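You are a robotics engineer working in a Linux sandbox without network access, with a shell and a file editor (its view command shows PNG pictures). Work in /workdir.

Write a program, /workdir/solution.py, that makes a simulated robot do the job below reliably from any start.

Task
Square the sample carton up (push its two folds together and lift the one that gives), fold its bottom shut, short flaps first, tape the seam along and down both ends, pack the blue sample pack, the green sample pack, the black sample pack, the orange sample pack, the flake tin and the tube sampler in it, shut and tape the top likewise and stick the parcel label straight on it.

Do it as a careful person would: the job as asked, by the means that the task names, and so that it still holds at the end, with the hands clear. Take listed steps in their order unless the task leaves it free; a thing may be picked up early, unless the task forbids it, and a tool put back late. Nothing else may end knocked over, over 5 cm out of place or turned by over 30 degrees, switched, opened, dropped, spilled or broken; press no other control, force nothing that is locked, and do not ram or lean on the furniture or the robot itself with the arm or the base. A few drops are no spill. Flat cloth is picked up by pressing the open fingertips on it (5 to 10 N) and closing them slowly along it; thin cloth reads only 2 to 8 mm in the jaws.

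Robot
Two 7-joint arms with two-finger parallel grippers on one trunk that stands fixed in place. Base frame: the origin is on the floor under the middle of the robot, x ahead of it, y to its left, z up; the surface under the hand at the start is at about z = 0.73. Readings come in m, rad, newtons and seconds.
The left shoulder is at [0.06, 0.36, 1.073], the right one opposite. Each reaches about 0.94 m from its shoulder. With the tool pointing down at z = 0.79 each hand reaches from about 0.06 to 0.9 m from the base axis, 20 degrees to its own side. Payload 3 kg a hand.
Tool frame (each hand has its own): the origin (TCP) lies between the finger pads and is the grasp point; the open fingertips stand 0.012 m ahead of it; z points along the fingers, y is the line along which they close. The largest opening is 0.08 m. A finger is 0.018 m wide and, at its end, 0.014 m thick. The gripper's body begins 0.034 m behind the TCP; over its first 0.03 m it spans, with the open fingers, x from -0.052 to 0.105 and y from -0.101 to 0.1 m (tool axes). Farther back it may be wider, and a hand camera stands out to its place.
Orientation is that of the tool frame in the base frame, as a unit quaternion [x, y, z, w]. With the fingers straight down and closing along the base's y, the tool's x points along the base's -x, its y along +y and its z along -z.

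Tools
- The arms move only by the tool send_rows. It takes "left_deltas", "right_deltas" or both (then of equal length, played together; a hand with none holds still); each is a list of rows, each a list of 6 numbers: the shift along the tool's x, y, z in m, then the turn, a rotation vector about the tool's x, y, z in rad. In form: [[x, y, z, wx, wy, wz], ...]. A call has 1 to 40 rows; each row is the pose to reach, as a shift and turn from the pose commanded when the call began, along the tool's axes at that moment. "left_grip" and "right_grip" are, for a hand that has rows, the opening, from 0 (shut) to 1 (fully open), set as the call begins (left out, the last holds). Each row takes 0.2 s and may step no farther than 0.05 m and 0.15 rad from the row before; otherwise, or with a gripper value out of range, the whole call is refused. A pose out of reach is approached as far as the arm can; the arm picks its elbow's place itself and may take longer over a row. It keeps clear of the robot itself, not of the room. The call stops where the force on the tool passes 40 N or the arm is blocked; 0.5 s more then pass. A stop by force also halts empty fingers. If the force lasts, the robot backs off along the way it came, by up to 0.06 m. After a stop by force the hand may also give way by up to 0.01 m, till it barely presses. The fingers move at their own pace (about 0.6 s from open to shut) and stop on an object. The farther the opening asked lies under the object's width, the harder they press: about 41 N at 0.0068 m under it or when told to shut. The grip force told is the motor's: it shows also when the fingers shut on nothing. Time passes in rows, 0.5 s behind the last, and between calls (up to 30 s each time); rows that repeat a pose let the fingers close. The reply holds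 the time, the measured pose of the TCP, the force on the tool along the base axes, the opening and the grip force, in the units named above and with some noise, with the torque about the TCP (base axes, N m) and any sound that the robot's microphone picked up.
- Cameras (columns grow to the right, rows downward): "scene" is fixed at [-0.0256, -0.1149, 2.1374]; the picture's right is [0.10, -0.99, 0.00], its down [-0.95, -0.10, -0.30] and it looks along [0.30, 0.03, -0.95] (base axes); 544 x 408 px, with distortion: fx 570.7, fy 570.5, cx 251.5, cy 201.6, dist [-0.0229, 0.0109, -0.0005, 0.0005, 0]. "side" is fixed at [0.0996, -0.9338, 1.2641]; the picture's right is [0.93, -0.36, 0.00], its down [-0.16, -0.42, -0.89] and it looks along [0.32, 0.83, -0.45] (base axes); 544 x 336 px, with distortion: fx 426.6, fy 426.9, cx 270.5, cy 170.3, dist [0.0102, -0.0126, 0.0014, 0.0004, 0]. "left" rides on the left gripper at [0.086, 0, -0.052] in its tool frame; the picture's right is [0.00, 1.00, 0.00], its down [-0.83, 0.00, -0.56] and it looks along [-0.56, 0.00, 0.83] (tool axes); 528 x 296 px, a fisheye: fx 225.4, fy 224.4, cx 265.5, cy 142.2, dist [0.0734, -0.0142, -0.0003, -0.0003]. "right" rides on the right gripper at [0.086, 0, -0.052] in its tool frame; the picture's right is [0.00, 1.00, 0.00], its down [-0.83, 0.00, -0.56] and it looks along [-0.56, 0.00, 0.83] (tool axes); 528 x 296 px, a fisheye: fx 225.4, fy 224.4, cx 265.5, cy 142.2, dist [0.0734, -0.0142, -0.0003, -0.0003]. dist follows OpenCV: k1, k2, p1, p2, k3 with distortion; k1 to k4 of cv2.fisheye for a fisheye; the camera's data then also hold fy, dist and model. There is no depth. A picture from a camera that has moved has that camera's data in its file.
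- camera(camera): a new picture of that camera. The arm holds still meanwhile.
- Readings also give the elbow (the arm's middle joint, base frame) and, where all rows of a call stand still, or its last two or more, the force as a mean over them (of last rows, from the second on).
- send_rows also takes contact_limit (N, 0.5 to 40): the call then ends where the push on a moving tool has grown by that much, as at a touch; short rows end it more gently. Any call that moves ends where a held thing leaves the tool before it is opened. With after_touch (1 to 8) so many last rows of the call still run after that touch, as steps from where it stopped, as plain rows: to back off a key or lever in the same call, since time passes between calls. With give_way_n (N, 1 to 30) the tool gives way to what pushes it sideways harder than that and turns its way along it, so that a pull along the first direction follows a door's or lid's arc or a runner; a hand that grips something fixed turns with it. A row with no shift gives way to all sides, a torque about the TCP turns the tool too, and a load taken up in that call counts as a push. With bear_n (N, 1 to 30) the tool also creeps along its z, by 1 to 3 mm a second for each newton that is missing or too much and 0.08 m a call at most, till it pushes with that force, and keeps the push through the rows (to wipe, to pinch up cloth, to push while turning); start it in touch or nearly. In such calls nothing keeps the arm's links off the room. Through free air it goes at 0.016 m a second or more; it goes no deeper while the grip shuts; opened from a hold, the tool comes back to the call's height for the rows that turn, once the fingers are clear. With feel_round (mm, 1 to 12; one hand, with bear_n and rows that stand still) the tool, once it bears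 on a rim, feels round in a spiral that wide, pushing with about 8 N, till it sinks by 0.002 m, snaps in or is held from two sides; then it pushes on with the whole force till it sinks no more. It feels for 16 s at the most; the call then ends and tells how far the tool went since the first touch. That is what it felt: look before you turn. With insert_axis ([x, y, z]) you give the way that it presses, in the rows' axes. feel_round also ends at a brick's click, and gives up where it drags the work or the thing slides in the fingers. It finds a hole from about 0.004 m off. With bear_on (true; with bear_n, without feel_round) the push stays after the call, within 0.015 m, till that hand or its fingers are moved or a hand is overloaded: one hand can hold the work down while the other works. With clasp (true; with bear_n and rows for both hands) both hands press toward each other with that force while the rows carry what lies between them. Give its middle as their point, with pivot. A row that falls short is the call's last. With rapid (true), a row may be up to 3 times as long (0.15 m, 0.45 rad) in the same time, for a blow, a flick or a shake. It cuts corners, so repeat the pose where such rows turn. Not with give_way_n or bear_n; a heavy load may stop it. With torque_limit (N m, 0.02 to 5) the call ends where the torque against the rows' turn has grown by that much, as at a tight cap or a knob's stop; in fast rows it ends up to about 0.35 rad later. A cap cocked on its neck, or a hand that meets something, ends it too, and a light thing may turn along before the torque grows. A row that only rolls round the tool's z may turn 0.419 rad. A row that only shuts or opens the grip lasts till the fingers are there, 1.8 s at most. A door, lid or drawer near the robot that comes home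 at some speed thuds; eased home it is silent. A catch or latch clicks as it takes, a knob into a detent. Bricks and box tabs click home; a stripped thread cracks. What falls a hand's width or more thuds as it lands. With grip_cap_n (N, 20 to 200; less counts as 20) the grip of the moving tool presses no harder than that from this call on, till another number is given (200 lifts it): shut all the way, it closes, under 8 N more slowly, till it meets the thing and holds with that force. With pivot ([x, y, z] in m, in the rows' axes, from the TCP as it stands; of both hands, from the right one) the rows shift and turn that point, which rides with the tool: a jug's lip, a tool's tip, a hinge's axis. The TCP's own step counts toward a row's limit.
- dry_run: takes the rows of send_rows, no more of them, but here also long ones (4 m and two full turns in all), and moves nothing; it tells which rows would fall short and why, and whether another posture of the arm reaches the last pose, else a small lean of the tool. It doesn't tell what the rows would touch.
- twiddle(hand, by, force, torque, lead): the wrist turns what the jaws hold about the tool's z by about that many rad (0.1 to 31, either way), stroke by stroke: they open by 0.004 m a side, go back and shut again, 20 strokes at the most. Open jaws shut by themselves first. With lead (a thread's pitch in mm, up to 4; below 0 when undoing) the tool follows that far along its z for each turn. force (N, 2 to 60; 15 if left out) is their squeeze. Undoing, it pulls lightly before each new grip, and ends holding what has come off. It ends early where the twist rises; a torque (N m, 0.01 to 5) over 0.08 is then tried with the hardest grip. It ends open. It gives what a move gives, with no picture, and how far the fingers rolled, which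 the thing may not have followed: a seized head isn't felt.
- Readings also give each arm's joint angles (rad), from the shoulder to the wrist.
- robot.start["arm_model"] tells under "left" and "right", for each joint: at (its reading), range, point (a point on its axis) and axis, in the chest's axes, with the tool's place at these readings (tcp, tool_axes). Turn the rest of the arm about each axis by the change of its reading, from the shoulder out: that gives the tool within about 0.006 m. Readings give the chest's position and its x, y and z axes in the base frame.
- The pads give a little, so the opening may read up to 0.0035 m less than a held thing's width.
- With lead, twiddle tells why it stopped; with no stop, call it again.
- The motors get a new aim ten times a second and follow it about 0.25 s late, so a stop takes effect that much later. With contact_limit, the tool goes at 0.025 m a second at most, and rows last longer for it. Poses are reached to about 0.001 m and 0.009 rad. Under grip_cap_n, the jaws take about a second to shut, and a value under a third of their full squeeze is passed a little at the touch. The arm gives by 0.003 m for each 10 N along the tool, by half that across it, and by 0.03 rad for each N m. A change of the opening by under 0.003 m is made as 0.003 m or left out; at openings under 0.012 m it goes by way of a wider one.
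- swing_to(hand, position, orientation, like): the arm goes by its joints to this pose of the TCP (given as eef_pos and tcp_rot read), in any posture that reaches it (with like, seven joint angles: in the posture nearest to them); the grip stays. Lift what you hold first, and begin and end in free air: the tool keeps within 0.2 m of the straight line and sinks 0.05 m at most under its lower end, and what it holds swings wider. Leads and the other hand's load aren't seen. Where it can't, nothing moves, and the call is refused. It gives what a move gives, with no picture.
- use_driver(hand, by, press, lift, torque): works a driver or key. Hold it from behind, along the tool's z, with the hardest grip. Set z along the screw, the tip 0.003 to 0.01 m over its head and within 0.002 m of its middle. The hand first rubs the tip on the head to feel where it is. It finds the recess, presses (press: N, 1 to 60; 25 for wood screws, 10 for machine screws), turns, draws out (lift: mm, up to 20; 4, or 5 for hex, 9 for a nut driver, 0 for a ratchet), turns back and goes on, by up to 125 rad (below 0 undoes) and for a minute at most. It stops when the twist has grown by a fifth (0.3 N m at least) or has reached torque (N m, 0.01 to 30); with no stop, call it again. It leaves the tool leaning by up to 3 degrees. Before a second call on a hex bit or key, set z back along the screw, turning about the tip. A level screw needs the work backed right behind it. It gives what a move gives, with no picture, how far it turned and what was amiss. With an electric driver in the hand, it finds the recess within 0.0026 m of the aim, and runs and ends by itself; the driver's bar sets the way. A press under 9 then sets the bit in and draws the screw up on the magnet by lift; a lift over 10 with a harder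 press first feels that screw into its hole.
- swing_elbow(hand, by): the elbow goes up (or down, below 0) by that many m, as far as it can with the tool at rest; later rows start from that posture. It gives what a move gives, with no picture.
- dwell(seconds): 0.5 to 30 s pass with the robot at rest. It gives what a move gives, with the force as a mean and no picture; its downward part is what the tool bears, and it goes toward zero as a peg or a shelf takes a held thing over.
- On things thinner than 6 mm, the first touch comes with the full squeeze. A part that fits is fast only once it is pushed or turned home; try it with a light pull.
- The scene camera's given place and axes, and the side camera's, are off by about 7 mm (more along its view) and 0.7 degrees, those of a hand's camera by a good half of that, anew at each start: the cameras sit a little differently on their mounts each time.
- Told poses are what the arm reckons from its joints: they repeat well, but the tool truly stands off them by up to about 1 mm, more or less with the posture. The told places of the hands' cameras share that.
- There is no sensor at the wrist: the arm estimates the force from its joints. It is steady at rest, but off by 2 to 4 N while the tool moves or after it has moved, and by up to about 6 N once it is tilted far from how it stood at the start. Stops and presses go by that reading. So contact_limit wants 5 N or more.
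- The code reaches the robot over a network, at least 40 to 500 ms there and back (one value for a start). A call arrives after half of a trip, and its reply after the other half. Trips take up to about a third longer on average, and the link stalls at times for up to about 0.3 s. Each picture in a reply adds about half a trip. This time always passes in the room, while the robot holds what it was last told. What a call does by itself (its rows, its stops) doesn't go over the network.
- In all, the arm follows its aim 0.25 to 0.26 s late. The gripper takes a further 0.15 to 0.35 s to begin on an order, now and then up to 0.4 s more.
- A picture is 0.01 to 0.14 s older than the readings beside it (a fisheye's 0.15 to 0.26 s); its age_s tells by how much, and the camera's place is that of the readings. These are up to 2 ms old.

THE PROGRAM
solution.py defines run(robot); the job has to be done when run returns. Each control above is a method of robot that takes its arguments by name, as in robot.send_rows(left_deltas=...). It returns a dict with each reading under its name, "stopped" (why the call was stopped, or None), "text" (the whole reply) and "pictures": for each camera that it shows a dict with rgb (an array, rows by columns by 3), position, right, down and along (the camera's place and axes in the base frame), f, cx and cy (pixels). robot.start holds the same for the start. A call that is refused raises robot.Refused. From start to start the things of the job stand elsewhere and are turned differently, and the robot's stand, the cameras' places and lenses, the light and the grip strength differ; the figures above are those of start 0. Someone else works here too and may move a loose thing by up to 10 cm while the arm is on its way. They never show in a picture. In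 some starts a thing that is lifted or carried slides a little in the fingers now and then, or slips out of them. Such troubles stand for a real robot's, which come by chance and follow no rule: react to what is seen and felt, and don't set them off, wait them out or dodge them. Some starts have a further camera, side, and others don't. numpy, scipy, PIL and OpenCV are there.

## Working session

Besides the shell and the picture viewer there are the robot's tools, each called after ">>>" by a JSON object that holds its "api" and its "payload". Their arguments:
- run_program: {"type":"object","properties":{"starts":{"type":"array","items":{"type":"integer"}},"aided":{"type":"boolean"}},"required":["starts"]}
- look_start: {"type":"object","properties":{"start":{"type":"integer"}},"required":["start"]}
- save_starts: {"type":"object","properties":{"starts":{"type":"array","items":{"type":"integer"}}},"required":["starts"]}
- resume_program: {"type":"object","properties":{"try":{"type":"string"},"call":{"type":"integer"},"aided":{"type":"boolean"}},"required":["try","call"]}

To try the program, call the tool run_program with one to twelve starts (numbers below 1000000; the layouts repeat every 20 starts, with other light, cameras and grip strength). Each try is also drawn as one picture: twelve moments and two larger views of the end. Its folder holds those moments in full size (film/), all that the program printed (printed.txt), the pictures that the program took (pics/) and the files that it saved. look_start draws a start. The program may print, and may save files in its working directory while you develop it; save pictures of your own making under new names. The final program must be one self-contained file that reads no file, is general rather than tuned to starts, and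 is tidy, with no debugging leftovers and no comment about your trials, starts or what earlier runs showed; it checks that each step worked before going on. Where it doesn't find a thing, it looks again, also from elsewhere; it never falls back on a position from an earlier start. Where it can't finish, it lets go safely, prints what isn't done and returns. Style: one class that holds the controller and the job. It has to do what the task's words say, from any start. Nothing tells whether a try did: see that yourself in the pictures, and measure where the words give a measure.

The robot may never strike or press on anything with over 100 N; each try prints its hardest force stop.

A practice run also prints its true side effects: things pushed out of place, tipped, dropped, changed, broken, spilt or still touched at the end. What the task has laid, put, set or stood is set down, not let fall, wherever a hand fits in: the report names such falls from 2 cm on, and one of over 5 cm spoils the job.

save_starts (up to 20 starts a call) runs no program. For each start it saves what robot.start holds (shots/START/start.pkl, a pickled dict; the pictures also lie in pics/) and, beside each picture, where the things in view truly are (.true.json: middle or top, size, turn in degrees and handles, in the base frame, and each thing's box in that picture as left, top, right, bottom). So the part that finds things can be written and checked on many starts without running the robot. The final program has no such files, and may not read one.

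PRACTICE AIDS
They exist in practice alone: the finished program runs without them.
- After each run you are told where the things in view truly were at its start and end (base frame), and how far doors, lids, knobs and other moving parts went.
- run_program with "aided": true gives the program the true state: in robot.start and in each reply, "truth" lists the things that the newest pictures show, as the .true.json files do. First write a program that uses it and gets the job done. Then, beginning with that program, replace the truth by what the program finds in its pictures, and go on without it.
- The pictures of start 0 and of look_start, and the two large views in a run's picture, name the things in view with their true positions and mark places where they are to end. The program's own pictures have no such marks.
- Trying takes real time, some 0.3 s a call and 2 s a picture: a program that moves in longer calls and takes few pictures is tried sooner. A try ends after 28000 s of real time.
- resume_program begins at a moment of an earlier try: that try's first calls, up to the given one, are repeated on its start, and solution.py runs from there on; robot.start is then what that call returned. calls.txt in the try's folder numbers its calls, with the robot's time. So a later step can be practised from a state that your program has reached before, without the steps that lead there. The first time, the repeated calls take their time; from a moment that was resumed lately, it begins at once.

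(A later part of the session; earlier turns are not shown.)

```bash
cd /workdir; cat src/p2_see.py src/p3_find.py
```

```text
    # ------------------------------------------------------------------ seeing

    def read_picture(self, name, picture):
        """A picture with its colours told from the table top's, and a mask of what is free to see."""
        rgb = cv2.GaussianBlur(picture['rgb'].astype(np.float32), (0, 0), 0.6)
        log = np.log(rgb + 8)
        hue = np.dstack([log[..., 0] - log[..., 1], log[..., 2] - log[..., 1]])
        rows, columns = np.indices(hue.shape[:2])
        free = np.ones(hue.shape[:2], bool)
        if name in HANDS:
            aside, below = np.abs(columns - picture['cx']), rows - picture['cy']
            fingers = (below > 0.26 * picture['f']) & (aside > (self.opening(name) - 0.01) * 4.8 * picture['f'])
            if self.reading[name + '_grip_force'] > 1.5 and self.opening(name) > 0.04:
                fingers |= (below > -0.2 * picture['f']) & (aside < 0.42 * picture['f'])
            free = ~fingers & (np.hypot(aside, below) < 1.12 * picture['f'])
        green = free & (np.abs(hue - (-0.16, -0.11)) < (0.11, 0.13)).all(2) & (rgb[..., 1] > 45)
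        if green.mean() > 0.06 or name not in self.table_hue:
            self.table_hue[name] = np.median(hue[green], 0) if green.any() else vec(-0.16, -0.11)
        level = np.median(rgb[..., 1][green]) if green.any() else 110
        return dict(picture, name=name, free=free, hue=(hue - self.table_hue[name]).astype(np.float32),
                    light=log[..., 1] - np.float32(np.log(level + 8)))

    def camera_pose(self, view, mount=None):
        """A camera's place and axes, put right by what is known of how it sits on its mount."""
        mount = self.mount.get(view['name'], np.zeros(6)) if mount is None else mount
        axes = np.column_stack([view['right'], view['down'], view['along']])
        return view['position'] + axes @ mount[:3], axes @ Rotation.from_rotvec(mount[3:]).as_matrix()

    def project(self, view, points, mount=None):
        eye, axes = self.camera_pose(view, mount)
        x, y, z = np.moveaxis((points - eye) @ axes, -1, 0)
        k = view['dist']
        if view.get('model') == 'fisheye':
            radius = np.hypot(x, y) + 1e-12
            angle = np.minimum(np.arctan2(radius, z), 1.5)
            scale = angle * np.polyval([*k[3::-1], 1], angle ** 2) / radius
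        else:
            z = np.maximum(z, 0.01)
            scale = np.polyval([k[1], k[0], 1], (x * x + y * y) / z ** 2) / z
        return np.stack([view['cx'] + view['f'] * x * scale, view['cy'] + view['fy'] * y * scale], -1)

    @staticmethod
    def sample(image, pixels):
        flat = pixels.reshape(-1, pixels.shape[-2], 2).astype(np.float32)
        values = cv2.remap(image.astype(np.float32), flat, None, cv2.INTER_LINEAR)
        return values.reshape(pixels.shape[:-1] + image.shape[2:])

    def values_at(self, views, measure, points):
        """A measure of the pictures at points in the room, and whether any picture shows them."""
        total = seen = 0
        for view in views:
            pixels = self.project(view, points)
            free = self.sample(view['free'], pixels) > 0.99
            total, seen = total + free * self.sample(measure(view), pixels), seen + free
        return total / np.maximum(seen, 1), seen > 0

    @staticmethod
    def hued(view, hue, spread):
        return np.exp(-((view['hue'] - np.float32(hue)) ** 2).sum(2) / (2 * spread ** 2))

    def brown(self, view):
        """1 on card, wood and all that is redder, 0 on the table top."""
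        return np.clip(view['hue'] @ vec(*CARD_HUE) / (vec(*CARD_HUE) ** 2).sum(), 0, 1.2)

    def search(self, views, measure, height, size, around, reach, yaws, step=0.003, rim=0.012, taken=()):
        """The place and turn at which a level rectangle holds most of a measure, and its rim least, away from places taken."""
        span = np.arange(0, reach + np.hypot(*size[:2]) / 2 + rim, step)
        span = np.r_[-span[:0:-1], span]
        grid = np.stack(np.broadcast_arrays(around[0] + span, around[1] + span[:, None], height), -1)
        values, seen = self.values_at(views, measure, grid)
        layers = np.dstack([values * seen, seen]).astype(np.float32)
        inner = tuple(2 * int(s / step / 2) + 1 for s in size[:2])
        outer = tuple(n + 2 * int(round(rim / step)) for n in inner)
        middle, best = len(span) // 2, (-np.inf, None)
        for yaw in yaws:
            turned = cv2.warpAffine(layers, cv2.getRotationMatrix2D((middle, middle), yaw, 1), layers.shape[:2])
            inside = cv2.boxFilter(turned, -1, inner, normalize=False)
            border = cv2.boxFilter(turned, -1, outer, normalize=False) - inside
            score = inside[..., 0] / np.prod(inner) - border[..., 0] / np.maximum(border[..., 1], 1)
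            score[np.hypot(span, span[:, None]) > reach] = -np.inf
            places = around[:2] + heading(yaw)[:2] * span[:, None] + heading(yaw + 90)[:2] * span[:, None, None]
            for place in taken:
                score[np.linalg.norm(places - place[:2], axis=2) < 0.04] = -np.inf
            if score.max() > best[0]:
                best = (score.max(), vec(*places.reshape(-1, 2)[score.argmax()], yaw))
        return best

    def outline_points(self, view, blocks, mount, spacing):
        """Points on the blocks' outline in a view: block, place in it, pixel, and the way out there."""
        owners, places, runs = [], [], []
        for owner, halves in enumerate(blocks[:, 4]):
            for axis in np.flatnonzero(halves > spacing / 2):
                count = int(2 * halves[axis] / spacing)
                edge = [(t, a, b) for t in (2 * np.arange(count) + 1) / count - 1 for a in (-1, 1) for b in (-1, 1)]
                places.append(np.roll(edge, axis, 1))
                owners += [owner] * len(edge)
                runs += [blocks[owner, 1 + axis]] * len(edge)
        owners, places, runs = np.array(owners), np.vstack(places), np.array(runs)
        points = self.block_points(blocks, owners, places)
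        eye = self.camera_pose(view, mount)[0]
        aside = np.cross(unit(points - eye), runs)
        slanted = np.linalg.norm(aside, axis=1) > 0.3
        aside = unit(aside + 1e-9)
        one, other = (meets(eye, points + aside * gap - eye, blocks) for gap in (0.0002, -0.0002))
        aside *= np.where(one, -1, 1)[:, None]
        keep = slanted & (one != other) & ~meets(eye, points + aside * 0.007 - eye, blocks)
        pixels, ahead, beside = (self.project(view, (points + shift)[keep], mount)
                                 for shift in (0, runs * 0.001, aside * 0.001))
        out = unit(ahead - pixels + 1e-12) @ [[0, 1], [-1, 0]]
        out *= np.sign(((beside - pixels) * out).sum(1, keepdims=True))
        return owners[keep], places[keep], pixels, out

    @staticmethod
    def block_points(blocks, owners, places):
        return blocks[owners, 0] + np.einsum('ni,nij->nj', places * blocks[owners, 4], blocks[owners, 1:4])

    def edge_offsets(self, view, image, pixels, out, reach):
        """How far out from each pixel the image steps down, how high the step is, and if it can be seen."""
        offsets = np.arange(-reach - 2, reach + 2.01, 0.5)
        lines = pixels[:, None] + offsets[:, None] * out[:, None]
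        sideways = (out @ [[0, 1], [-1, 0]])[:, None]
        profile, bright = (np.mean([self.sample(layer, lines + sideways * s) for s in (-1.2, 0, 1.2)], 0)
                           for layer in (image, np.exp(view['light'])))
        free = self.sample(view['free'], lines).min(1) > 0.99
        steps, sharp = (sum(line[:, 4 - k:-4 - k] - line[:, 4 + k:len(offsets) - 4 + k] for k in (1, 2, 3, 4)) / 4
                        for line in (profile, profile * bright))
        offsets = offsets[4:-4]
        peak = (steps * np.exp(-(offsets / reach) ** 2 / 2)).argmax(1)
        near = np.abs(offsets - offsets[peak, None]) < 1.6
        # Hue alone puts an edge too far toward its darker side; weighted by brightness it does not.
        weights = near * (np.maximum(sharp - 0.6 * (sharp * near).max(1, keepdims=True), 0) + 1e-6)
        return weights @ offsets / weights.sum(1), (steps * near).max(1), free

    def fit(self, views, measure, shape, start, spread, reaches=(8, 5, 3, 2), spacing=0.008, calibrate=False):
        """Fit the outline of shape(*values) to the edges of a measure of the pictures.

        Gives the values, and the share of the outline in view that lies on such an edge.
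        With calibrate, the cameras' seats on their mounts are fitted too.
        """
        names = sorted({view['name'] for view in views})
        count = len(start)
        prior = np.concatenate([start] + [np.zeros(6) if calibrate else self.mount[name] for name in names])
        spread = np.r_[spread, [0.003, 0.003, 0.007, 0.006, 0.006, 0.006] * len(names) * calibrate]
        values, images, share = prior.copy(), [measure(view) for view in views], 0

        def mount(view, trial):
            return trial[count:].reshape(-1, 6)[names.index(view['name'])]

        for reach in reaches:
            blocks, found, shown = shape(*values[:count]), [], 0
            for view, image in zip(views, images):
                owners, places, pixels, out = self.outline_points(view, blocks, mount(view, values), spacing)
                if len(owners):
                    offsets, heights, free = self.edge_offsets(view, image, pixels, out, reach)
                    good = free & (heights > 0.2)
                    shown += free.sum()
                    found.append((view, owners[good], places[good], (pixels + offsets[:, None] * out)[good], out[good]))
            if sum(len(entry[1]) for entry in found) < 6:
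                return values[:count], 0

            def misses(trial):
                blocks = shape(*trial[:count])
                return np.concatenate([((self.project(view, self.block_points(blocks, owners, places), mount(view, trial))
                                         - edge) * out).sum(1) for view, owners, places, edge, out in found])

            miss = misses(values)
            nudges = np.eye(len(spread), len(values)) * spread[:, None] * 0.01
            slopes = np.column_stack([misses(values + nudge) - miss for nudge in nudges]) * 100
            away, change = (values - prior)[:len(spread)] / spread, np.zeros(len(spread))
            for width in np.geomspace(reach, max(reach / 5, 0.5), 6):
                weighted = slopes.T / (1 + ((miss + slopes @ change) / width) ** 2) ** 2
                change = -np.linalg.solve(weighted @ slopes + np.eye(len(spread)), weighted @ miss + away)
            values[:len(spread)] += change * spread
            share = (np.abs(miss + slopes @ change) < 1.2).sum() / max(shown, 1)
        if calibrate:
            self.mount.update(zip(names, values[count:].reshape(-1, 6)))
        return values[:count], share


    def seek(self, views, measure, shape, start, reach, turns, step=0.01):
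        """Shift and turn shape(x, y, yaw, ...) to where a measure is highest within its outline and lowest without."""
        span = np.arange(-reach, reach + 1e-6, step)
        shifts = np.array([(x, y, 0) for x in span for y in span if np.hypot(x, y) <= reach + 1e-6])
        scores = np.zeros((len(turns), len(shifts)))
        for view, (row, turn) in product(views, enumerate(turns)):
            blocks = shape(*start[:2], start[2] + turn, *start[3:])
            owners, places, _, out = self.outline_points(view, blocks, None, 0.025)
            if len(owners):
                pixels = self.project(view, self.block_points(blocks, owners, places) + shifts[:, None])
                for gap in (-6, -2.5, 2.5, 6):
                    free = self.sample(view['free'], pixels + out * gap) * self.sample(view['free'], pixels - out * gap)
                    scores[row] -= np.sign(gap) * (free * self.sample(measure(view), pixels + out * gap)).mean(1)
        row, column = np.unravel_index(scores.argmax(), scores.shape)
        return start + np.r_[shifts[column, :2], turns[row], np.zeros(len(start) - 3)]

    # ------------------------------------------------------------------ finding things

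    @staticmethod
    def painted(view, *paints):
        """1 where the nearest of the known colours is one of these."""
        if 'paints' not in view:
            apart = (np.dstack([view['hue'], view['light']])[:, :, None] - np.float32([*PAINTS.values()])) * (1, 1, 0.25)
            nearness = np.exp(-(apart ** 2).sum(3) / 0.03) + 1e-30
            view['paints'] = dict(zip(PAINTS, np.moveaxis(nearness / nearness.sum(2, keepdims=True), 2, 0)))
        return sum(view['paints'][paint] for paint in set(paints))

    def foreign(self, view):
        """1 on whatever has neither the table top's colour nor that of wood and card."""
        return 1 - np.maximum(self.hued(view, CARD_HUE, 0.13), self.hued(view, (0, 0), 0.07))

    def red(self, view):
        return np.clip((view['hue'][..., 0] - 0.45) / 0.3, 0, 1) * np.clip((view['hue'][..., 1] + 0.35) / 0.2, 0, 1)

    def white(self, view):
        return np.clip(view['light'] / 0.4, 0, 1.2) * self.hued(view, WHITE_HUE, 0.2)

    def picture(self, hand):
        return self.read_picture(hand, self.call('camera', camera=hand)['pictures'][hand])

    def look(self, targets, azimuths, tilt, distance):
        """Views of a target for each hand that has one, from the first side that is well within reach (mirrored for the right hand)."""
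        def build(azimuth):
            return {hand: [viewpoint(target, azimuth * OUTWARD[hand][1], tilt, distance)] for hand, target in targets.items()}

        self.begin(build, zip(azimuths), 0.08)
        return [self.picture(hand) for hand in targets]

    def find_flat_carton(self, views, around, reach):
        """Middle of the lower long wall and the turn toward the fold that gives, or None."""
        size = (LENGTH + WIDTH + CARD, WALL + 2 * FLAP)
        score, (x, y, yaw) = self.search(views, self.brown, TABLE + 0.008, size, around, reach, range(0, 180, 3), 0.005, 0.015)
        if score < 0.45:
            return None
        # The slit between the upper flaps lies nearer to the fold that stays.
        slits = np.array([[[vec(x, y, TABLE + 0.008) + spin(Z, yaw + turn) @ (along, across, 0)
                            for across in np.r_[-0.12:-0.06:0.005, 0.06:0.12:0.005]]
                           for along in np.arange(-0.05, -0.02, 0.001)] for turn in (0, 180)])
        light = self.values_at(views, lambda view: view['light'], slits)[0].mean(2)
        yaw += 180 * (light.min(1) - np.median(light, 1)).argmin()
        return vec(*(vec(x, y, 0) - heading(yaw) * WIDTH / 2)[:2], wrap(yaw), 2)

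    def find_board(self, views, around):
        def covered(view):
            return 1 - self.hued(view, (0, 0), 0.1)

        guess = self.search(views, covered, TABLE + BOARD[2], BOARD, around, 0.15, range(0, 180, 3), 0.005, 0.015)[1]
        return self.fit(views, covered, flat_blocks(TABLE, BOARD), guess, (0.005, 0.005, 3), (5, 3, 2))[0]

    def find_goods(self, views, item, around, reach, foot=None):
        """Place and turn of one of the goods and the height that it lies at, or None. With a foot, it has to be in the carton.

        Down there it is harder to make out, and green in the shade looks like the table top.
        """
        name, size, paint, least, _ = item
        sure, paints = 0.7 if foot and name in self.stowed else 1, (paint, 'table') if foot and paint == 'green' else (paint,)

        def looks(view):
            return self.painted(view, *paints, 'white') + self.painted(view, *paints) * 0.15 / least * (paint != 'white')

        taken = [place for other, place in self.goods.items() if other != name and place is not None]
        score, guess = self.search(views, looks, (foot or TABLE + BOARD[2]) + size[2], size, around, reach, range(0, 180, 5),
                                   rim=0.009, taken=taken)
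        on_board, in_carton = (meets(vec(*guess[:2], 1), -Z[None], flat_blocks(TABLE, outline)(*middle[:3]))[0]
                               for outline, middle in ((BOARD, self.places['board']), ((LENGTH, WIDTH, WALL), self.carton)))
        if in_carton != bool(foot):
            return None
        foot = foot or TABLE + BOARD[2] * on_board
        place, share = self.fit(views, self.foreign, flat_blocks(foot, size), guess, (0.005, 0.005, 4), (4, 3, 2), 0.005)
        top = vec(*place[:2], foot + size[2]) + np.array(list(product(*np.outer(size[:2], np.linspace(-0.45, 0.45, 12)), [0]))) @ spin(Z, -place[2])
        marked = self.values_at(views, lambda view: self.painted(view, *paints), top)[0].mean()
        self.note(name, place, score, share, marked)
        return np.r_[place, foot] if score > 0.58 * sure and share > 0.45 * sure and marked > least * sure else None

    def find_gun(self, views, around, reach):
        """Place of the red disc on the tape gun's roll and the gun's turn, or None."""
        score, guess = self.search(views, self.red, GUN_LEVEL + 0.023, (0.055, 0.055), around, reach, (0,), rim=0.02)
        guess = self.seek(views, self.red, gun_blocks, guess, 0.005, range(-180, 180, 6), 0.005)
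        place, share = self.fit(views, self.red, gun_blocks, guess, (0.01, 0.01, 5), (6, 4, 3, 2), 0.006)
        self.note('gun', place, score, share)
        return place if score > 0.4 and share > 0.4 else None

    def find_label(self, views, around, reach, height=FEEDER, yaw=0):
        """Place of the label's middle and its turn, or None."""
        score, guess = self.search(views, self.white, TABLE + height, LABEL, around, reach, yaw + np.arange(-45, 46, 3))
        place, share = self.fit(views, self.white, flat_blocks(TABLE + height, (*LABEL, 0.0004)), guess,
                                (0.005, 0.005, 4), (4, 3, 2), 0.005)
        self.note('label', place, score, share)
        return place if score > 0.4 and share > 0.4 else None

    def find_leaflet(self, views, around):
        guess = self.seek(views, self.white, leaflet_blocks, vec(*around[:2], 0), 0.15, range(-20, 21, 4), 0.0125)
        return self.fit(views, self.white, leaflet_blocks, guess, (0.02, 0.02, 5), (6, 4, 3), 0.015)[0]

    def note(self, *items):
        pass
```

```bash
cd /workdir; cat src/p4_job.py
```

```text
    # ------------------------------------------------------------------ surveying

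    def survey(self):
        """Find the flat carton, fit the hand cameras' seats on its outline, and find what stands around it."""
        for ahead in (0.47, 0.38, 0.58):
            self.approach({hand: [(vec(ahead, 0, 1.23) + OUTWARD[hand] * 0.22, lean(X, 15, -X))] for hand in HANDS}, 0.08)
            above = [self.picture(hand) for hand in HANDS]
            guess = self.find_flat_carton(above, vec(ahead + 0.08, -0.05), 0.3)
            if guess is None:
                continue
            middle = vec(*guess[:2], TABLE) + heading(guess[2]) * WIDTH / 2
            views = self.look({hand: middle + OUTWARD[hand] * 0.27 for hand in HANDS}, (180, 150, 120, 90), 0, 0.3)
            views += self.look(dict.fromkeys(HANDS, middle), (98, 125), 0, 0.42)
            carton, share = self.fit(views, self.brown, carton_shape, guess, (0.02, 0.02, 5, 0.01), (9, 6, 4, 3, 2, 2), calibrate=True)
            self.note('flat', carton, share, self.mount)
            self.places = {'board': self.find_board(above[:1] + views[:1], middle + Y * 0.3),
                           'gun': self.find_gun(views[1::2], middle - Y * 0.25, 0.2),
                           'label': self.find_label(above[1:] + views[1:2], middle - Y * 0.42, 0.2)}
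            if share > 0.6 and all(place is not None for place in self.places.values()):
                self.places['leaflet'] = self.find_leaflet(above, vec(self.places['board'][0] + 0.225, middle[1] + 0.05))
                self.note(self.places)
                self.carton = self.former = carton
                return self.mark_things()

    def mark_things(self):
        """Put blocks round the things that the arms have to keep clear of."""
        label = self.places['label']
        self.things.update(board=flat_blocks(TABLE, (*BOARD[:2], 0.04))(*self.places['board']),
                           feeder=flat_blocks(TABLE, (0.14, 0.12, FEEDER))(*(label + heading(label[2]) * 0.02)),
                           leaflet=leaflet_blocks(*self.places['leaflet'], 0.15))
        self.mark_gun()

    def mark_gun(self):
        gun = self.places['gun']
        roll = [level_block(*gun[:2], gun[2] + turn, TABLE, (0.102, 0.06, 0.055)) for turn in (0, 60, 120)]
        self.things['gun'] = np.array([*roll, level_block(*(gun - spin(Z, gun[2]) @ (0.04, 0.026, 0))[:2], gun[2], TABLE, (0.3, 0.04, 0.045))])

    def rate_places(self, stages, places, bar=-3, laden=False):
        """The room that the stages leave at each place. Places that come under the bar are not followed up."""
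        plans, room, kept = [stages(place) for place in places], np.ones(len(places)), np.arange(len(places))
        while kept.size and (options := [next(plans[index], None) for index in kept])[0]:
            room[kept] = np.minimum(room[kept], self.least_rooms(sum(options, []), laden=laden).reshape(len(kept), -1).max(1))
            kept = kept[room[kept] > bar]
        return room

    def choose_place(self, rate, near, margin, best=None, most=-1):
        """The nearest place with a margin that is rated as having room enough, else the roomiest, if it beats the best so far."""
        board, gun = self.places['board'], self.places['gun']
        grid = np.array([*product(board[0] + np.arange(-0.075, 0.08, 0.025), np.arange(board[1] - 0.21, gun[1] + 0.14, -0.025), range(-20, 95, 10))])
        grid = grid[np.argsort(np.linalg.norm(wrap(grid - near, 180) * (1, 1, 0.002), axis=1))]
        places = grid[[margin(place) > 0 and self.clearance(placed(FOOTPRINT, place)).min() > 0.02 for place in grid]]
        for first in range(0, len(places), 24):
            if most < 0.6:
                room = np.minimum(rate(places[first:first + 24], most), 0.6)
                if room.max() > most:
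                    best, most = places[first + room.argmax()], room.max() + 0.02
        self.note('places', len(places), best, most)
        if best is None:
            raise RuntimeError('there is no room for the carton')
        return best

    def off_gun(self, place):
        """How far the carton at a place stays from where the hand comes down on the gun."""
        return placed(FOOTPRINT, place)[:, 1].min() - self.places['gun'][1] - (0.09 if 'gun home' in self.places else 0.115)

    def off_goods(self, place):
        """How far its spread flaps stay from where the hand comes down on the goods."""
        return self.places['board'][1] - 0.165 - placed(WINGS, place)[:, 1].max()

    # ------------------------------------------------------------------ watching the carton

    def carton_axes(self):
        """The middle of the standing carton's rim, and the directions along and across its seam."""
        return axes_at(self.carton, self.carton[RIM])

    def expect(self, part, value):
        """The next moves are to change the carton so; the next look tells whether they did."""
        self.former, self.carton = self.carton, self.carton.copy()
        self.carton[part] = value

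    def fit_carton(self, views, guess, turns=range(-24, 25, 6), loose=1):
        """Fit the carton where it is expected and, if it is loose and not there, wherever it may have been moved."""
        folds = (3, 10, 10, 10, 10, 1e-6) if len(guess) > RIM else (8 if guess[CORNER] > 5 else 0.01,)
        fit = partial(self.fit, views, self.brown, carton_shape, spread=np.r_[vec(0.01, 0.01, 4) * loose, folds], reaches=(10, 6, 4, 3, 2))
        fits = [fit(guess)]
        if fits[0][1] < 0.6 and loose == 1:
            fits.append(fit(self.seek(views, self.brown, carton_shape, guess, 0.13, turns)))
        self.note('carton', *[part for pair in fits for part in pair])
        return max(fits, key=itemgetter(1))

    def see_carton(self):
        """Look at the carton with the empty hands, and from other sides if it is not made out."""
        hands = [hand for hand in HANDS if hand not in self.held]
        for attempt in range(3):
            middle = carton_shape(*self.carton)[:, 0].mean(0)
            self.views = self.look(dict.fromkeys(hands, middle), (120, 90, 150, 60)[attempt:], 0, 0.38 + 0.03 * attempt)
            values, share = self.fit_carton(self.views, self.carton, range(-90, 90, 6))
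            rivals = [self.former] * (self.former is not self.carton)
            if share < 0.7 and len(self.carton) < RIM:
                rivals += [np.r_[self.carton[:3], corner] for corner in range(10, 100, 20)]
            for guess in rivals:
                other, rival = self.fit_carton(self.views, guess)
                values, share = (other, rival) if rival > share + 0.05 else (values, share)
            if share > 0.45:
                self.carton = self.former = values
                return
        raise RuntimeError('the carton was not found')

    def confirm_carton(self, hands):
        """Just before the hands come down: a look from where they are, in case the carton has been moved.

        From so near it is easily mistaken, so after an alarm the look from farther off has the last word.
        """
        self.views = [self.picture(hand) for hand in hands]
        values, share = self.fit_carton(self.views, self.carton, loose=0.03)
        if share < 0.7:
            other, rival = self.fit_carton(self.views, self.carton)
            if rival > max(0.5, share + 0.15):
                values, share = other, rival
        moved = np.linalg.norm(values[:2] - self.carton[:2]) > 0.012
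        self.alarmed = moved and not self.alarmed
        if self.alarmed:
            self.expect(slice(3), values[:3])
            raise RuntimeError('the carton has been moved')
        return values if share > 0.6 and not moved else self.carton

    # ------------------------------------------------------------------ setting the carton up

    def make_room(self):
        """Slide the lying carton, if need be, till the hands fit in at both folds. Tells which hand pushes, and its tilt."""
        def gap(lying, points):
            return self.clearance(placed(points, lying)).min()

        def best(places, enough, least):
            return self.rank(lambda *variant: {hand: way[:1] + way[2:-3:4] + way[-3:] for hand, way in squaring_plan(*variant).items()},
                             product(places, HANDS[::-1], (12, -12)), enough, least)[0]

        for least in (0.2, 0.2, 0, -0.3):
            if gap(self.carton, FINGER_ROOM[:9 if self.carton[CORNER] > 20 else None]) > 0.001:
                with suppress(RuntimeError):
                    return best([self.carton], 0.25, least)[1:]
            places = [slid(np.r_[self.carton[:3], 2], *slide) for slide in SLIDES]
            self.drag(best([place for place in places if gap(place, FLAT_ROOM) > 0.003], 0.5, -0.5)[0])
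        raise RuntimeError('there is no room at the folds')

    def drag(self, goal):
        """Press the carton flat with both hands and slide it to the goal."""
        plan = self.begin(partial(drag_plan, self.carton, goal), zip(range(0, 360, 90)), 0.048)
        self.confirm_carton(HANDS)
        self.expect(slice(3), goal[:3])
        self.move(portion(plan, 1, 2), step=0.02)
        for hand in HANDS:
            self.bear(hand, 8)
        self.move({hand: [shifted(pose, self.aim[hand][0] - way[1][0]) for pose in way[2:-1]] for hand, way in plan.items()},
                  step=0.006, turn=0.04, rest=1)
        self.move(portion(plan, -1), step=0.015)
        self.see_carton()

    def square_up(self):
        """Push the folds together, lift the one that gives, and bend the creases on till the carton stays square."""
        pusher, tilt = self.make_room()
        stop, along, plan = OTHER[pusher], heading(self.carton[2]), squaring_plan(self.carton, pusher, tilt)
        self.approach(plan, {pusher: 0, stop: 0.064})
        self.confirm_carton(HANDS)
        self.move(portion(plan, 1, 2), rest=1)
        if self.move(portion(plan, 2, 3), step=0.006, contact_limit=7):
            raise RuntimeError('something lies beside a fold')
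        self.expect(CORNER, 40)
        self.move(portion(plan, 3, 4), step=0.004, rest=1)
        self.move(portion(plan, 4, -2), step=0.008)
        self.move({pusher: plan[pusher][-2:-1]}, step=0.002, contact_limit=18)
        self.bear(pusher, 24)
        top = plan[stop][-2]
        self.move({stop: [shifted(self.aim[stop], Z * height - along * 0.011) for height in (0.004, 0.03)]}, step=0.01)
        self.move({stop: [shifted(top, Z * 0.03 - along * back) for back in (0.19, 0)]})
        self.move({stop: [shifted(top, Z * 0.003)]}, 0 if round(along[0]) else None, 0.006)
        self.bear(stop, 14)
        self.move({pusher: [shifted(self.aim[pusher], Z * 0.01 + along * 0.01), plan[pusher][-1]]})
        self.carton[:2] = (top[0] + along * 0.017)[:2]
        self.overbend(stop)

    def overbend(self, hand):
        """With the fingertips on the upper wall, bend the carton on as far as it goes, and let it spring back."""
        def pose(angle, lift):
            return shifted(start, upright @ (heading(angle) - heading(99)) * WIDTH + Z * lift)

        start, upright, eased = self.aim[hand], np.column_stack([heading(self.carton[2]), Z, 0 * Z]), 0.003
        self.expect(CORNER, 90)
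        self.move({hand: [pose(106, 0.0015), pose(113, eased)]}, step=0.008)
        for angle in (121, 129, 138):
            eased += max(self.force(hand)[2] - 19, 0) * 0.0003
            self.move({hand: [pose(angle, eased)]}, step=0.008)
        self.call('dwell', seconds=10)
        self.move({hand: [pose(angle, eased + lift) for angle, lift in ((128, 0.001), (120, 0.002), (110, 0.004), (100, 0.007), (100, 0.057))]}, step=0.01)
        self.see_carton()

    def stand_up(self):
        """Stand the squared carton on its top flaps, where its bottom flaps are within reach."""
        best = self.rank(lambda *pinch: portion(stand_up_plan(self.carton, self.carton, *pinch), 0, 5), PINCHES, 0.6)
        pinches = [(*pinch, flip) for pinch in best for flip in (180, 0)]
        goal = self.choose_place(partial(self.rate_places, partial(bottom_stages, self.carton, pinches)), vec(*self.carton[:2], 20), self.off_gun)
        (hand, way), = self.begin(partial(stand_up_plan, self.carton, goal), pinches, 0.032).items()
        self.confirm_carton([hand])
        self.move({hand: way[1:2]})
        self.move({hand: way[2:3]}, step=0.015, rest=1)
        if self.squeeze(hand, 0) < 0.001:
            raise RuntimeError('the flap was not caught')
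        self.carton = vec(*goal, 90, 0, 0, 0, 0, HIGH_RIM)
        self.carry({hand: way[2:-1]}, step=0.025, turn=0.1)
        self.move({hand: way[-1:]}, step=0.008, rest=1)
        self.squeeze(hand, 0.032)
        self.shift(hand, -self.aim[hand][1][:, 2] * 0.05)
        self.see_carton()

    # ------------------------------------------------------------------ folding

    def work(self, works, seconds=0.5, angle=None, goal=None, slow=0.008):
        """Both hands do one of the works astride the carton and stay so long. The flaps should then rest at the angle.

        With a goal, the hands slide the carton there before they leave.
        """
        places = [self.carton[:3].copy()] if goal is None else slide_places(self.carton, goal)
        build = partial(work_plan, self.carton[RIM], places)
        flaps, opening, points, leave = work = self.rank(build, product(works, (0, 180)), 0.3)[0][0] if works[1:] else works[0]
        plan = self.begin(partial(build, work), zip((0, 180)), opening)
        self.confirm_carton(HANDS)
        self.expect(flaps, angle or self.carton[flaps])
        for first, last, step in ((1, 2, 0.02), (2, 6, 0.008), (6, 8, slow), (8, None, 0.008)):
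            self.move(portion(portion(plan, 0, len(points)), first, last), step=step)
        self.call('dwell', seconds=seconds)
        self.carton[:3] = places[-1]
        self.move(portion(plan, len(points), -len(leave)), step=0.008, turn=0.05, rest=1)
        self.move(portion(plan, -len(leave)), step=0.025)
        self.see_carton()

    def face_carton(self):
        """Count the carton's turn from the end that is now the far one. Tells whether the ends have changed places."""
        swapped = abs(wrap(self.carton[2] - 40)) > 90
        self.carton[2] = wrap(self.carton[2] - 40, 180) + 40
        if swapped and len(self.untaped & ENDS) == 1:
            self.untaped ^= ENDS
        return swapped

    def slide_for(self, stages, holds, margin=lambda place: 1, laden=False):
        """Slide the standing carton by one of the holds to where the stages are within reach, unless it is about as well off here."""
        def slide(place):
            yield work_plans(self.carton[RIM], slide_places(here, place), *holds)

        def rate(places, bar):
            room = self.rate_places(stages, places, bar, laden)
            room[room > bar] = np.minimum(room[room > bar], self.rate_places(slide, places[room > bar]) + 0.2)
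            return room

        for slides in range(4):
            self.face_carton()
            here = self.carton[:3].copy()
            room = self.rate_places(stages, [here], laden=laden)[0] + 0.15 * (1 + slides) if margin(here) > -0.015 else -1
            goal = self.choose_place(rate, here, margin, here, room)
            if goal is here and room > -0.5:
                return
            if goal is not here:
                self.work(holds, goal=goal)
        raise RuntimeError('the carton did not come within reach')

    def bend_flaps(self, work, seconds, angle, slow=0.008):
        """Do a work on the flaps while the long ones are spread."""
        self.slide_for(partial(work_stages, self.carton[RIM], [work]), OPEN_HOLDS)
        self.work([work], seconds, angle, slow=slow)

    def spread_long_flaps(self):
        self.work([SPREAD_LONG], 1, -58)

    def spread_short_flaps(self):
        self.bend_flaps(SPREAD_SHORT, 1, -58)

    def fold_short_flaps(self):
        """Bend the short flaps of the empty carton in so far that they stay down."""
        self.bend_flaps(FOLD_SHORT, 10, 80)

    def fold_long_flaps(self):
        """Where the long flaps meet the edges of the short ones, these slip down only if they are given time."""
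        self.bend_flaps(FOLD_LONG, 10, 45, 0.00035)

    def fold_top(self):
        """Fold the short flaps in, and hold them down on the goods while the long ones go over them."""
        self.things['board'] = flat_blocks(TABLE, BOARD)(*self.places['board'])
        if self.carton[SHORT].max() > 0:
            self.spread_long_flaps()
        self.slide_for(top_stages, OPEN_HOLDS)
        rim, along, across = self.carton_axes()
        end, side, holder = self.rank(partial(folding_plan, rim, along, across), FOLDS)[0]
        self.approach(folding_plan(rim, along, across, end, side, holder), 0.048)
        self.confirm_carton(HANDS)
        plan = short_flap_plan(rim, along, end, holder)
        self.move(portion(plan, 1, 2), step=0.02)
        self.move(portion(plan, 2), step=0.008)
        self.carton[SHORT] = 55
        self.call('dwell', seconds=8)
        self.expect(LONG, 45)
        for hand, way, grip, step, force in long_flap_stages(rim, along, across, end, side, holder):
            self.move({hand: way}, grip, step)
            if force:
                self.bear(hand, force)
        self.call('dwell', seconds=10)
        self.move(astride(rim, across * side * OUTWARD[holder][1], FOLD_LONG[3]), step=0.02)
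        self.see_carton()
```

```bash
cd /workdir; cat src/p4b_tape.py
```

```text
    # ------------------------------------------------------------------ taping

    def see_gun(self):
        """Look at the tape gun from over its handle, and from farther off if it is not there. Gives its place."""
        for _ in range(4):
            known = self.places['gun']
            self.approach({'right': raised('right', gun_grip(known), 0.13, 0.05)}, 0.048)
            place = self.find_gun([self.picture('right')], known, 0.13)
            if place is None:
                place = self.find_gun(self.look({'right': gun_grip(known)[0]}, (180, 150, 210), 0, 0.45), known, 0.35)
            if place is not None:
                self.places['gun'] = place
                self.mark_gun()
                if np.linalg.norm(gun_grip(place)[0] - gun_grip(known)[0]) < 0.015:
                    return place
        raise RuntimeError('the tape gun was not found')

    def close_on_gun(self, way):
        self.move({'right': way[:1]}, step=0.015, rest=1)
        if self.move({'right': way[1:]}, step=0.005, contact_limit=8) or abs(self.squeeze('right', 0) - 0.022) > 0.004:
            raise RuntimeError('the tape gun was not caught')

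    def best_for_gun(self, places):
        """The first of the places where the hand fits over the gun's handle, or else the roomiest."""
        del self.things['gun']
        best, = self.rank(lambda place: {'right': gun_taking(place)}, zip(places), 0.4, -9)[0]
        self.mark_gun()
        return best

    def draw_gun(self, place, goal):
        """Draw the tape gun over the table by the top of its handle."""
        way = self.begin(lambda pitch: {'right': [gun_nip(spot, pitch, height) for spot, height in ((place, 0.035), (place, 0), (goal, 0), (goal, 0.05))]},
                         zip((0, 20)), enough=0.3)['right']
        self.close_on_gun(way[:2])
        self.move({'right': way[2:3]}, step=0.005, turn=0.04, rest=1)
        self.places['gun'] = goal
        self.squeeze('right', 0.048)
        self.move({'right': way[3:]})

    def take_gun(self):
        """Take the tape gun by its handle and lift it. Its home is where it lay, or as near to that as the hand fits in."""
        place = self.see_gun()
        if self.off_gun(self.carton) < -0.03 and not self.gun_out:
            raise RuntimeError('the tape gun lies too near the carton')
        if np.linalg.norm(place[:2] - self.places.get('gun home', 0 * X)[:2]) > 0.02 and not self.gun_out:
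            self.places['gun home'] = self.best_for_gun(place + GUN_SHIFTS)
        if self.best_for_gun([place, self.places['gun home']]) is not place:
            self.draw_gun(place, self.places['gun home'])
            place = self.see_gun()
        self.close_on_gun(gun_taking(place))
        self.held['right'], self.gun_out = 'gun', True
        del self.things['gun']
        self.move({'right': raised('right', gun_grip(place), 0.05)}, step=0.01)
        self.move({'right': raised('right', gun_grip(place), 0.1, 0.2, 0.35)}, step=0.03)

    def see_droop(self):
        """In a weak grip the gun's nose sinks. Its handle then comes nearer to the camera and looks wider."""
        view, (place, axes) = self.picture('right'), self.pose('right')
        lines = place + np.array([[[back, aside, 0] for aside in np.arange(-0.05, 0.05, 0.0005)] for back in (0.045, 0.06)]) @ axes.T
        width = 0.0005 * self.sample(self.red(view), self.project(view, lines)).sum(1).min()
        if width < 0.015:
            del self.held['right']
            raise RuntimeError('the tape gun is not in the hand')
        self.note('droop', width, 31 * (1 - 0.027 / width))
        self.seat = carried(SEAT, GRIP, spin(Y, -31 * (1 - 0.027 / width)), 0) if width > 0.03 else SEAT

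    def put_gun_back(self):
        """Lay the tape gun at its home, unless it is there. If it has slipped out of the hand, fetch it first."""
        if not self.gun_out:
            return
        if 'right' not in self.held:
            self.take_gun()
        way = raised('right', gun_grip(self.places['gun home']), 0.35, 0.2, 0.1, 0.03, 0.005, -0.002)
        self.approach({'right': way[:3]})
        self.move({'right': way[1:4]}, step=0.02, rest=2)
        self.move({'right': way[4:]}, step=0.0016, contact_limit=7)
        self.release('right', 0.048)
        self.shift('right', heading(self.places['gun home'][2]) * -0.005)
        self.shift('right', Z * 0.045)
        self.places['gun'], self.gun_out = self.places['gun home'], False
        self.mark_gun()

    def lean_on(self, plan, holds):
        """The left hand goes over the carton, to come down in one of the ways that leave room for the gun. Gives the low pose."""
        return self.begin(lambda *hold: {'left': plan(*hold)['left'][:2]}, self.rank(plan, holds), 0.078)['left'][1]

    def hold_shut(self, low, angles):
        """The left fingers follow the long flaps down through these angles: fingers that slid on them would drag the carton."""
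        for angle in np.radians(angles):
            width = WIDTH - 2 * (0.068 * np.sin(angle) - CARD * np.cos(angle))
            self.move({'left': [shifted(low, Z * (0.068 * np.cos(angle) - 0.002))]}, width, 0.015)
        self.bear('left', 22)

    def see_seam(self):
        """Tell from the left hand's picture, as it holds the flaps shut, just where the seam runs."""
        views = [self.picture('left')]
        self.expect(slice(4, 8), 90)
        rim, along, across = self.carton_axes()
        ends, part = np.array(list(product(np.arange(-0.015, 0.0151, 0.0005), repeat=2))), np.linspace(0, 1, 45)[:, None]
        lines = rim + Z * CARD + along * (part - 0.5) * 0.21 + across * (ends @ np.c_[1 - part, part].T)[..., None]
        light = self.values_at(views, lambda view: view['light'] - cv2.blur(view['light'], (9, 9)), lines)[0].mean(1)
        near, far = ends[light.argmin()]
        self.note('seam', self.carton, near, far, light.min())
        if light.min() < -0.06:
            self.carton[:3] += (*across[:2] * (near + far) / 2, np.degrees((far - near) / 0.21))
        self.note('seam', self.carton)

    def stand_back(self, away):
        self.move({'left': leaving(self.aim['left'], away)})
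        self.park('left')

    def roll(self, points, step=0.006, leg=None, sound='rip'):
        """Take the gun through points of its stroke. A leg of the taping counts as done once its sound is heard."""
        rim, along, _ = self.carton_axes()
        self.sounds = ''
        self.move({'right': stroke(rim, along, points, self.seat)}, step=step, turn=0.04)
        if sound in self.sounds:
            self.untaped.discard(leg)
        return sound in self.sounds

    def feel_roller(self):
        """Touch a flap beside the seam with the roller, to learn how far it stands out of the hand."""
        rim, along, across = self.carton_axes()
        high, low = stroke(rim - across * 0.045, along, [(0.095, 0.034, 80), (0.095, -0.006, 80)], self.seat)
        self.move({'right': [shifted(high, Z * 0.03), high]}, step=0.02, rest=3)
        free = self.force('right')[2]
        if not self.move({'right': [low]}, step=0.002, contact_limit=6):
            raise RuntimeError('the roller did not meet the carton')
        height = self.pose('right')[0][2] - low[0][2] - 0.006 + (self.force('right')[2] - free) * 0.00005
        self.note('roller', height - CARD - 0.0125)
        self.seat = shifted(self.seat, X * (CARD + 0.0125 - height))
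        self.roll([(0.12, 0.04, 85), (0.155, 0.03, 88)], 0.02)

    def roll_on_wall(self, points, leg):
        """Come up to an end wall, press on it and roll along it. Till the tape is heard to run, go again a little deeper."""
        for deeper in (0, 0.004, 0.004):
            if deeper:
                self.roll([(points[0][0], *points[-1][1:])])
                self.carton[:2] -= heading(self.carton[2])[:2] * np.sign(points[0][0]) * deeper
            self.roll(points[:1], 0.012)
            self.roll(points[1:2], 0.004)
            self.roll(points[2:], 0.006, leg)
            if leg not in self.untaped:
                return

    def turn_round(self):
        """Slide the carton round by half a turn, so that its near end becomes the far one."""
        def has_room(goal):
            return min(self.clearance(placed(FOOTPRINT, place)).min() for place in slide_places(self.carton, goal)[1:]) > 0.012

        def build(goal, hold, flip):
            return work_plan(self.carton[RIM], slide_places(self.carton, goal), hold, flip)

        while not self.face_carton():
            goals = filter(has_room, self.carton[:3] + CARTON_SHIFTS + Z * 45)
            self.work(TOP_HOLDS, goal=self.rank(build, product(goals, TOP_HOLDS, (0, 180)), 0.4)[0][0])

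    def tape_seam(self):
        """Run the tape up the far end, along the seam and down the near end while the left hand steadies the carton.

        At the near end the wall pries the gun out of the jaws: the weaker they are, the flatter it has to be held.
        """
        if self.untaped - {'cut'} == {'near end'}:
            self.turn_round()
        pitch = np.interp(self.strength, (22, 25, 29), (17, 24, 38)) if 'near end' in self.untaped else 38
        self.slide_for(partial(taping_stages, self.carton[RIM], pitch), TOP_HOLDS, self.off_gun, True)
        self.take_gun()
        rim, along, across = self.carton_axes()
        self.approach(whole_stroke(rim, along, pitch))
        self.see_droop()
        low = self.lean_on(partial(far_end_plan, rim, along), FAR_END_HOLDS)
        self.confirm_carton(['left'])
        self.hold_shut(low, range(40, 90, 8))
        self.see_seam()
        self.feel_roller()
        self.roll_on_wall(FAR_END[1:4], 'far end')
        self.roll(FAR_END[4:7], 0.003)
        self.roll(FAR_END[7:])
        self.stand_back(across - along * 0.7)
        self.roll(SEAM, 0.006, 'seam')
        self.hold_shut(self.lean_on(partial(near_end_plan, *self.carton_axes()[:2], pitch), NEAR_END_HOLDS), (60, 88))
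        self.roll(NEAR_EDGE, 0.003)
        self.roll_on_wall(near_end(pitch), 'near end')
        for point in CUT:
            if self.roll([point], 0.006, 'cut', 'snap'):
                break
        for point, step in zip(GUN_AWAY, (0.01, 0.025)):
            self.roll([point], step, 'cut', 'snap')
        self.stand_back(across)
        self.put_gun_back()
        self.see_carton()

    def sees_tape(self):
        """Whether the last views show the tape along the seam: where it does not gleam, it is less blue than the card."""
        rim, along, across = self.carton_axes()
        grid = rim + Z * CARD + along * np.linspace(-0.1, 0.1, 21)[:, None, None] + across * vec(-0.05, -0.01, 0.01, 0.05)[:, None]
        tints = [self.sample(view['hue'][..., 1], self.project(view, grid)) @ (0.5, -0.5, -0.5, 0.5) for view in self.views]
        self.note('tape', np.max(tints, 0).round(2))
        return np.percentile(np.max(tints, 0), 70) > 0.15

    def is_taped(self):
        return not self.untaped and self.sees_tape()

    # ------------------------------------------------------------------ turning over

    def turn_over(self):
        """Slide the carton round till its long walls face the hands, clasp it between them and roll it over."""
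        self.slide_for(turning_stages, TOP_HOLDS, lambda place: 31 - abs(place[2]))
        foot, _, across = axes_at(self.carton, 0)
        plan, clasp = turn_over_plan(foot, across * np.sign(across[1])), dict(bear_n=10, clasp=True)
        self.approach(plan, 0.056)
        self.confirm_carton(HANDS)
        self.move(portion(plan, 1, 3), step=0.02)
        self.move(portion(plan, 3, 4), step=0.004, rest=10, **clasp)
        self.carry(portion(plan, 3, 5), step=0.006, **clasp)
        self.carry(portion(plan, 4, -3), step=0.015, turn=0.08, **clasp)
        self.move(portion(plan, -3, -2), step=0.005, rest=1, **clasp)
        self.move(portion(plan, -2, -1), step=0.01)
        self.move(portion(plan, -1))
        self.see_carton()
        if not self.sees_tape():
            self.carton[4:] = 0, 0, 0, 0, LOW_RIM
            self.untaped = set(LEGS)
```

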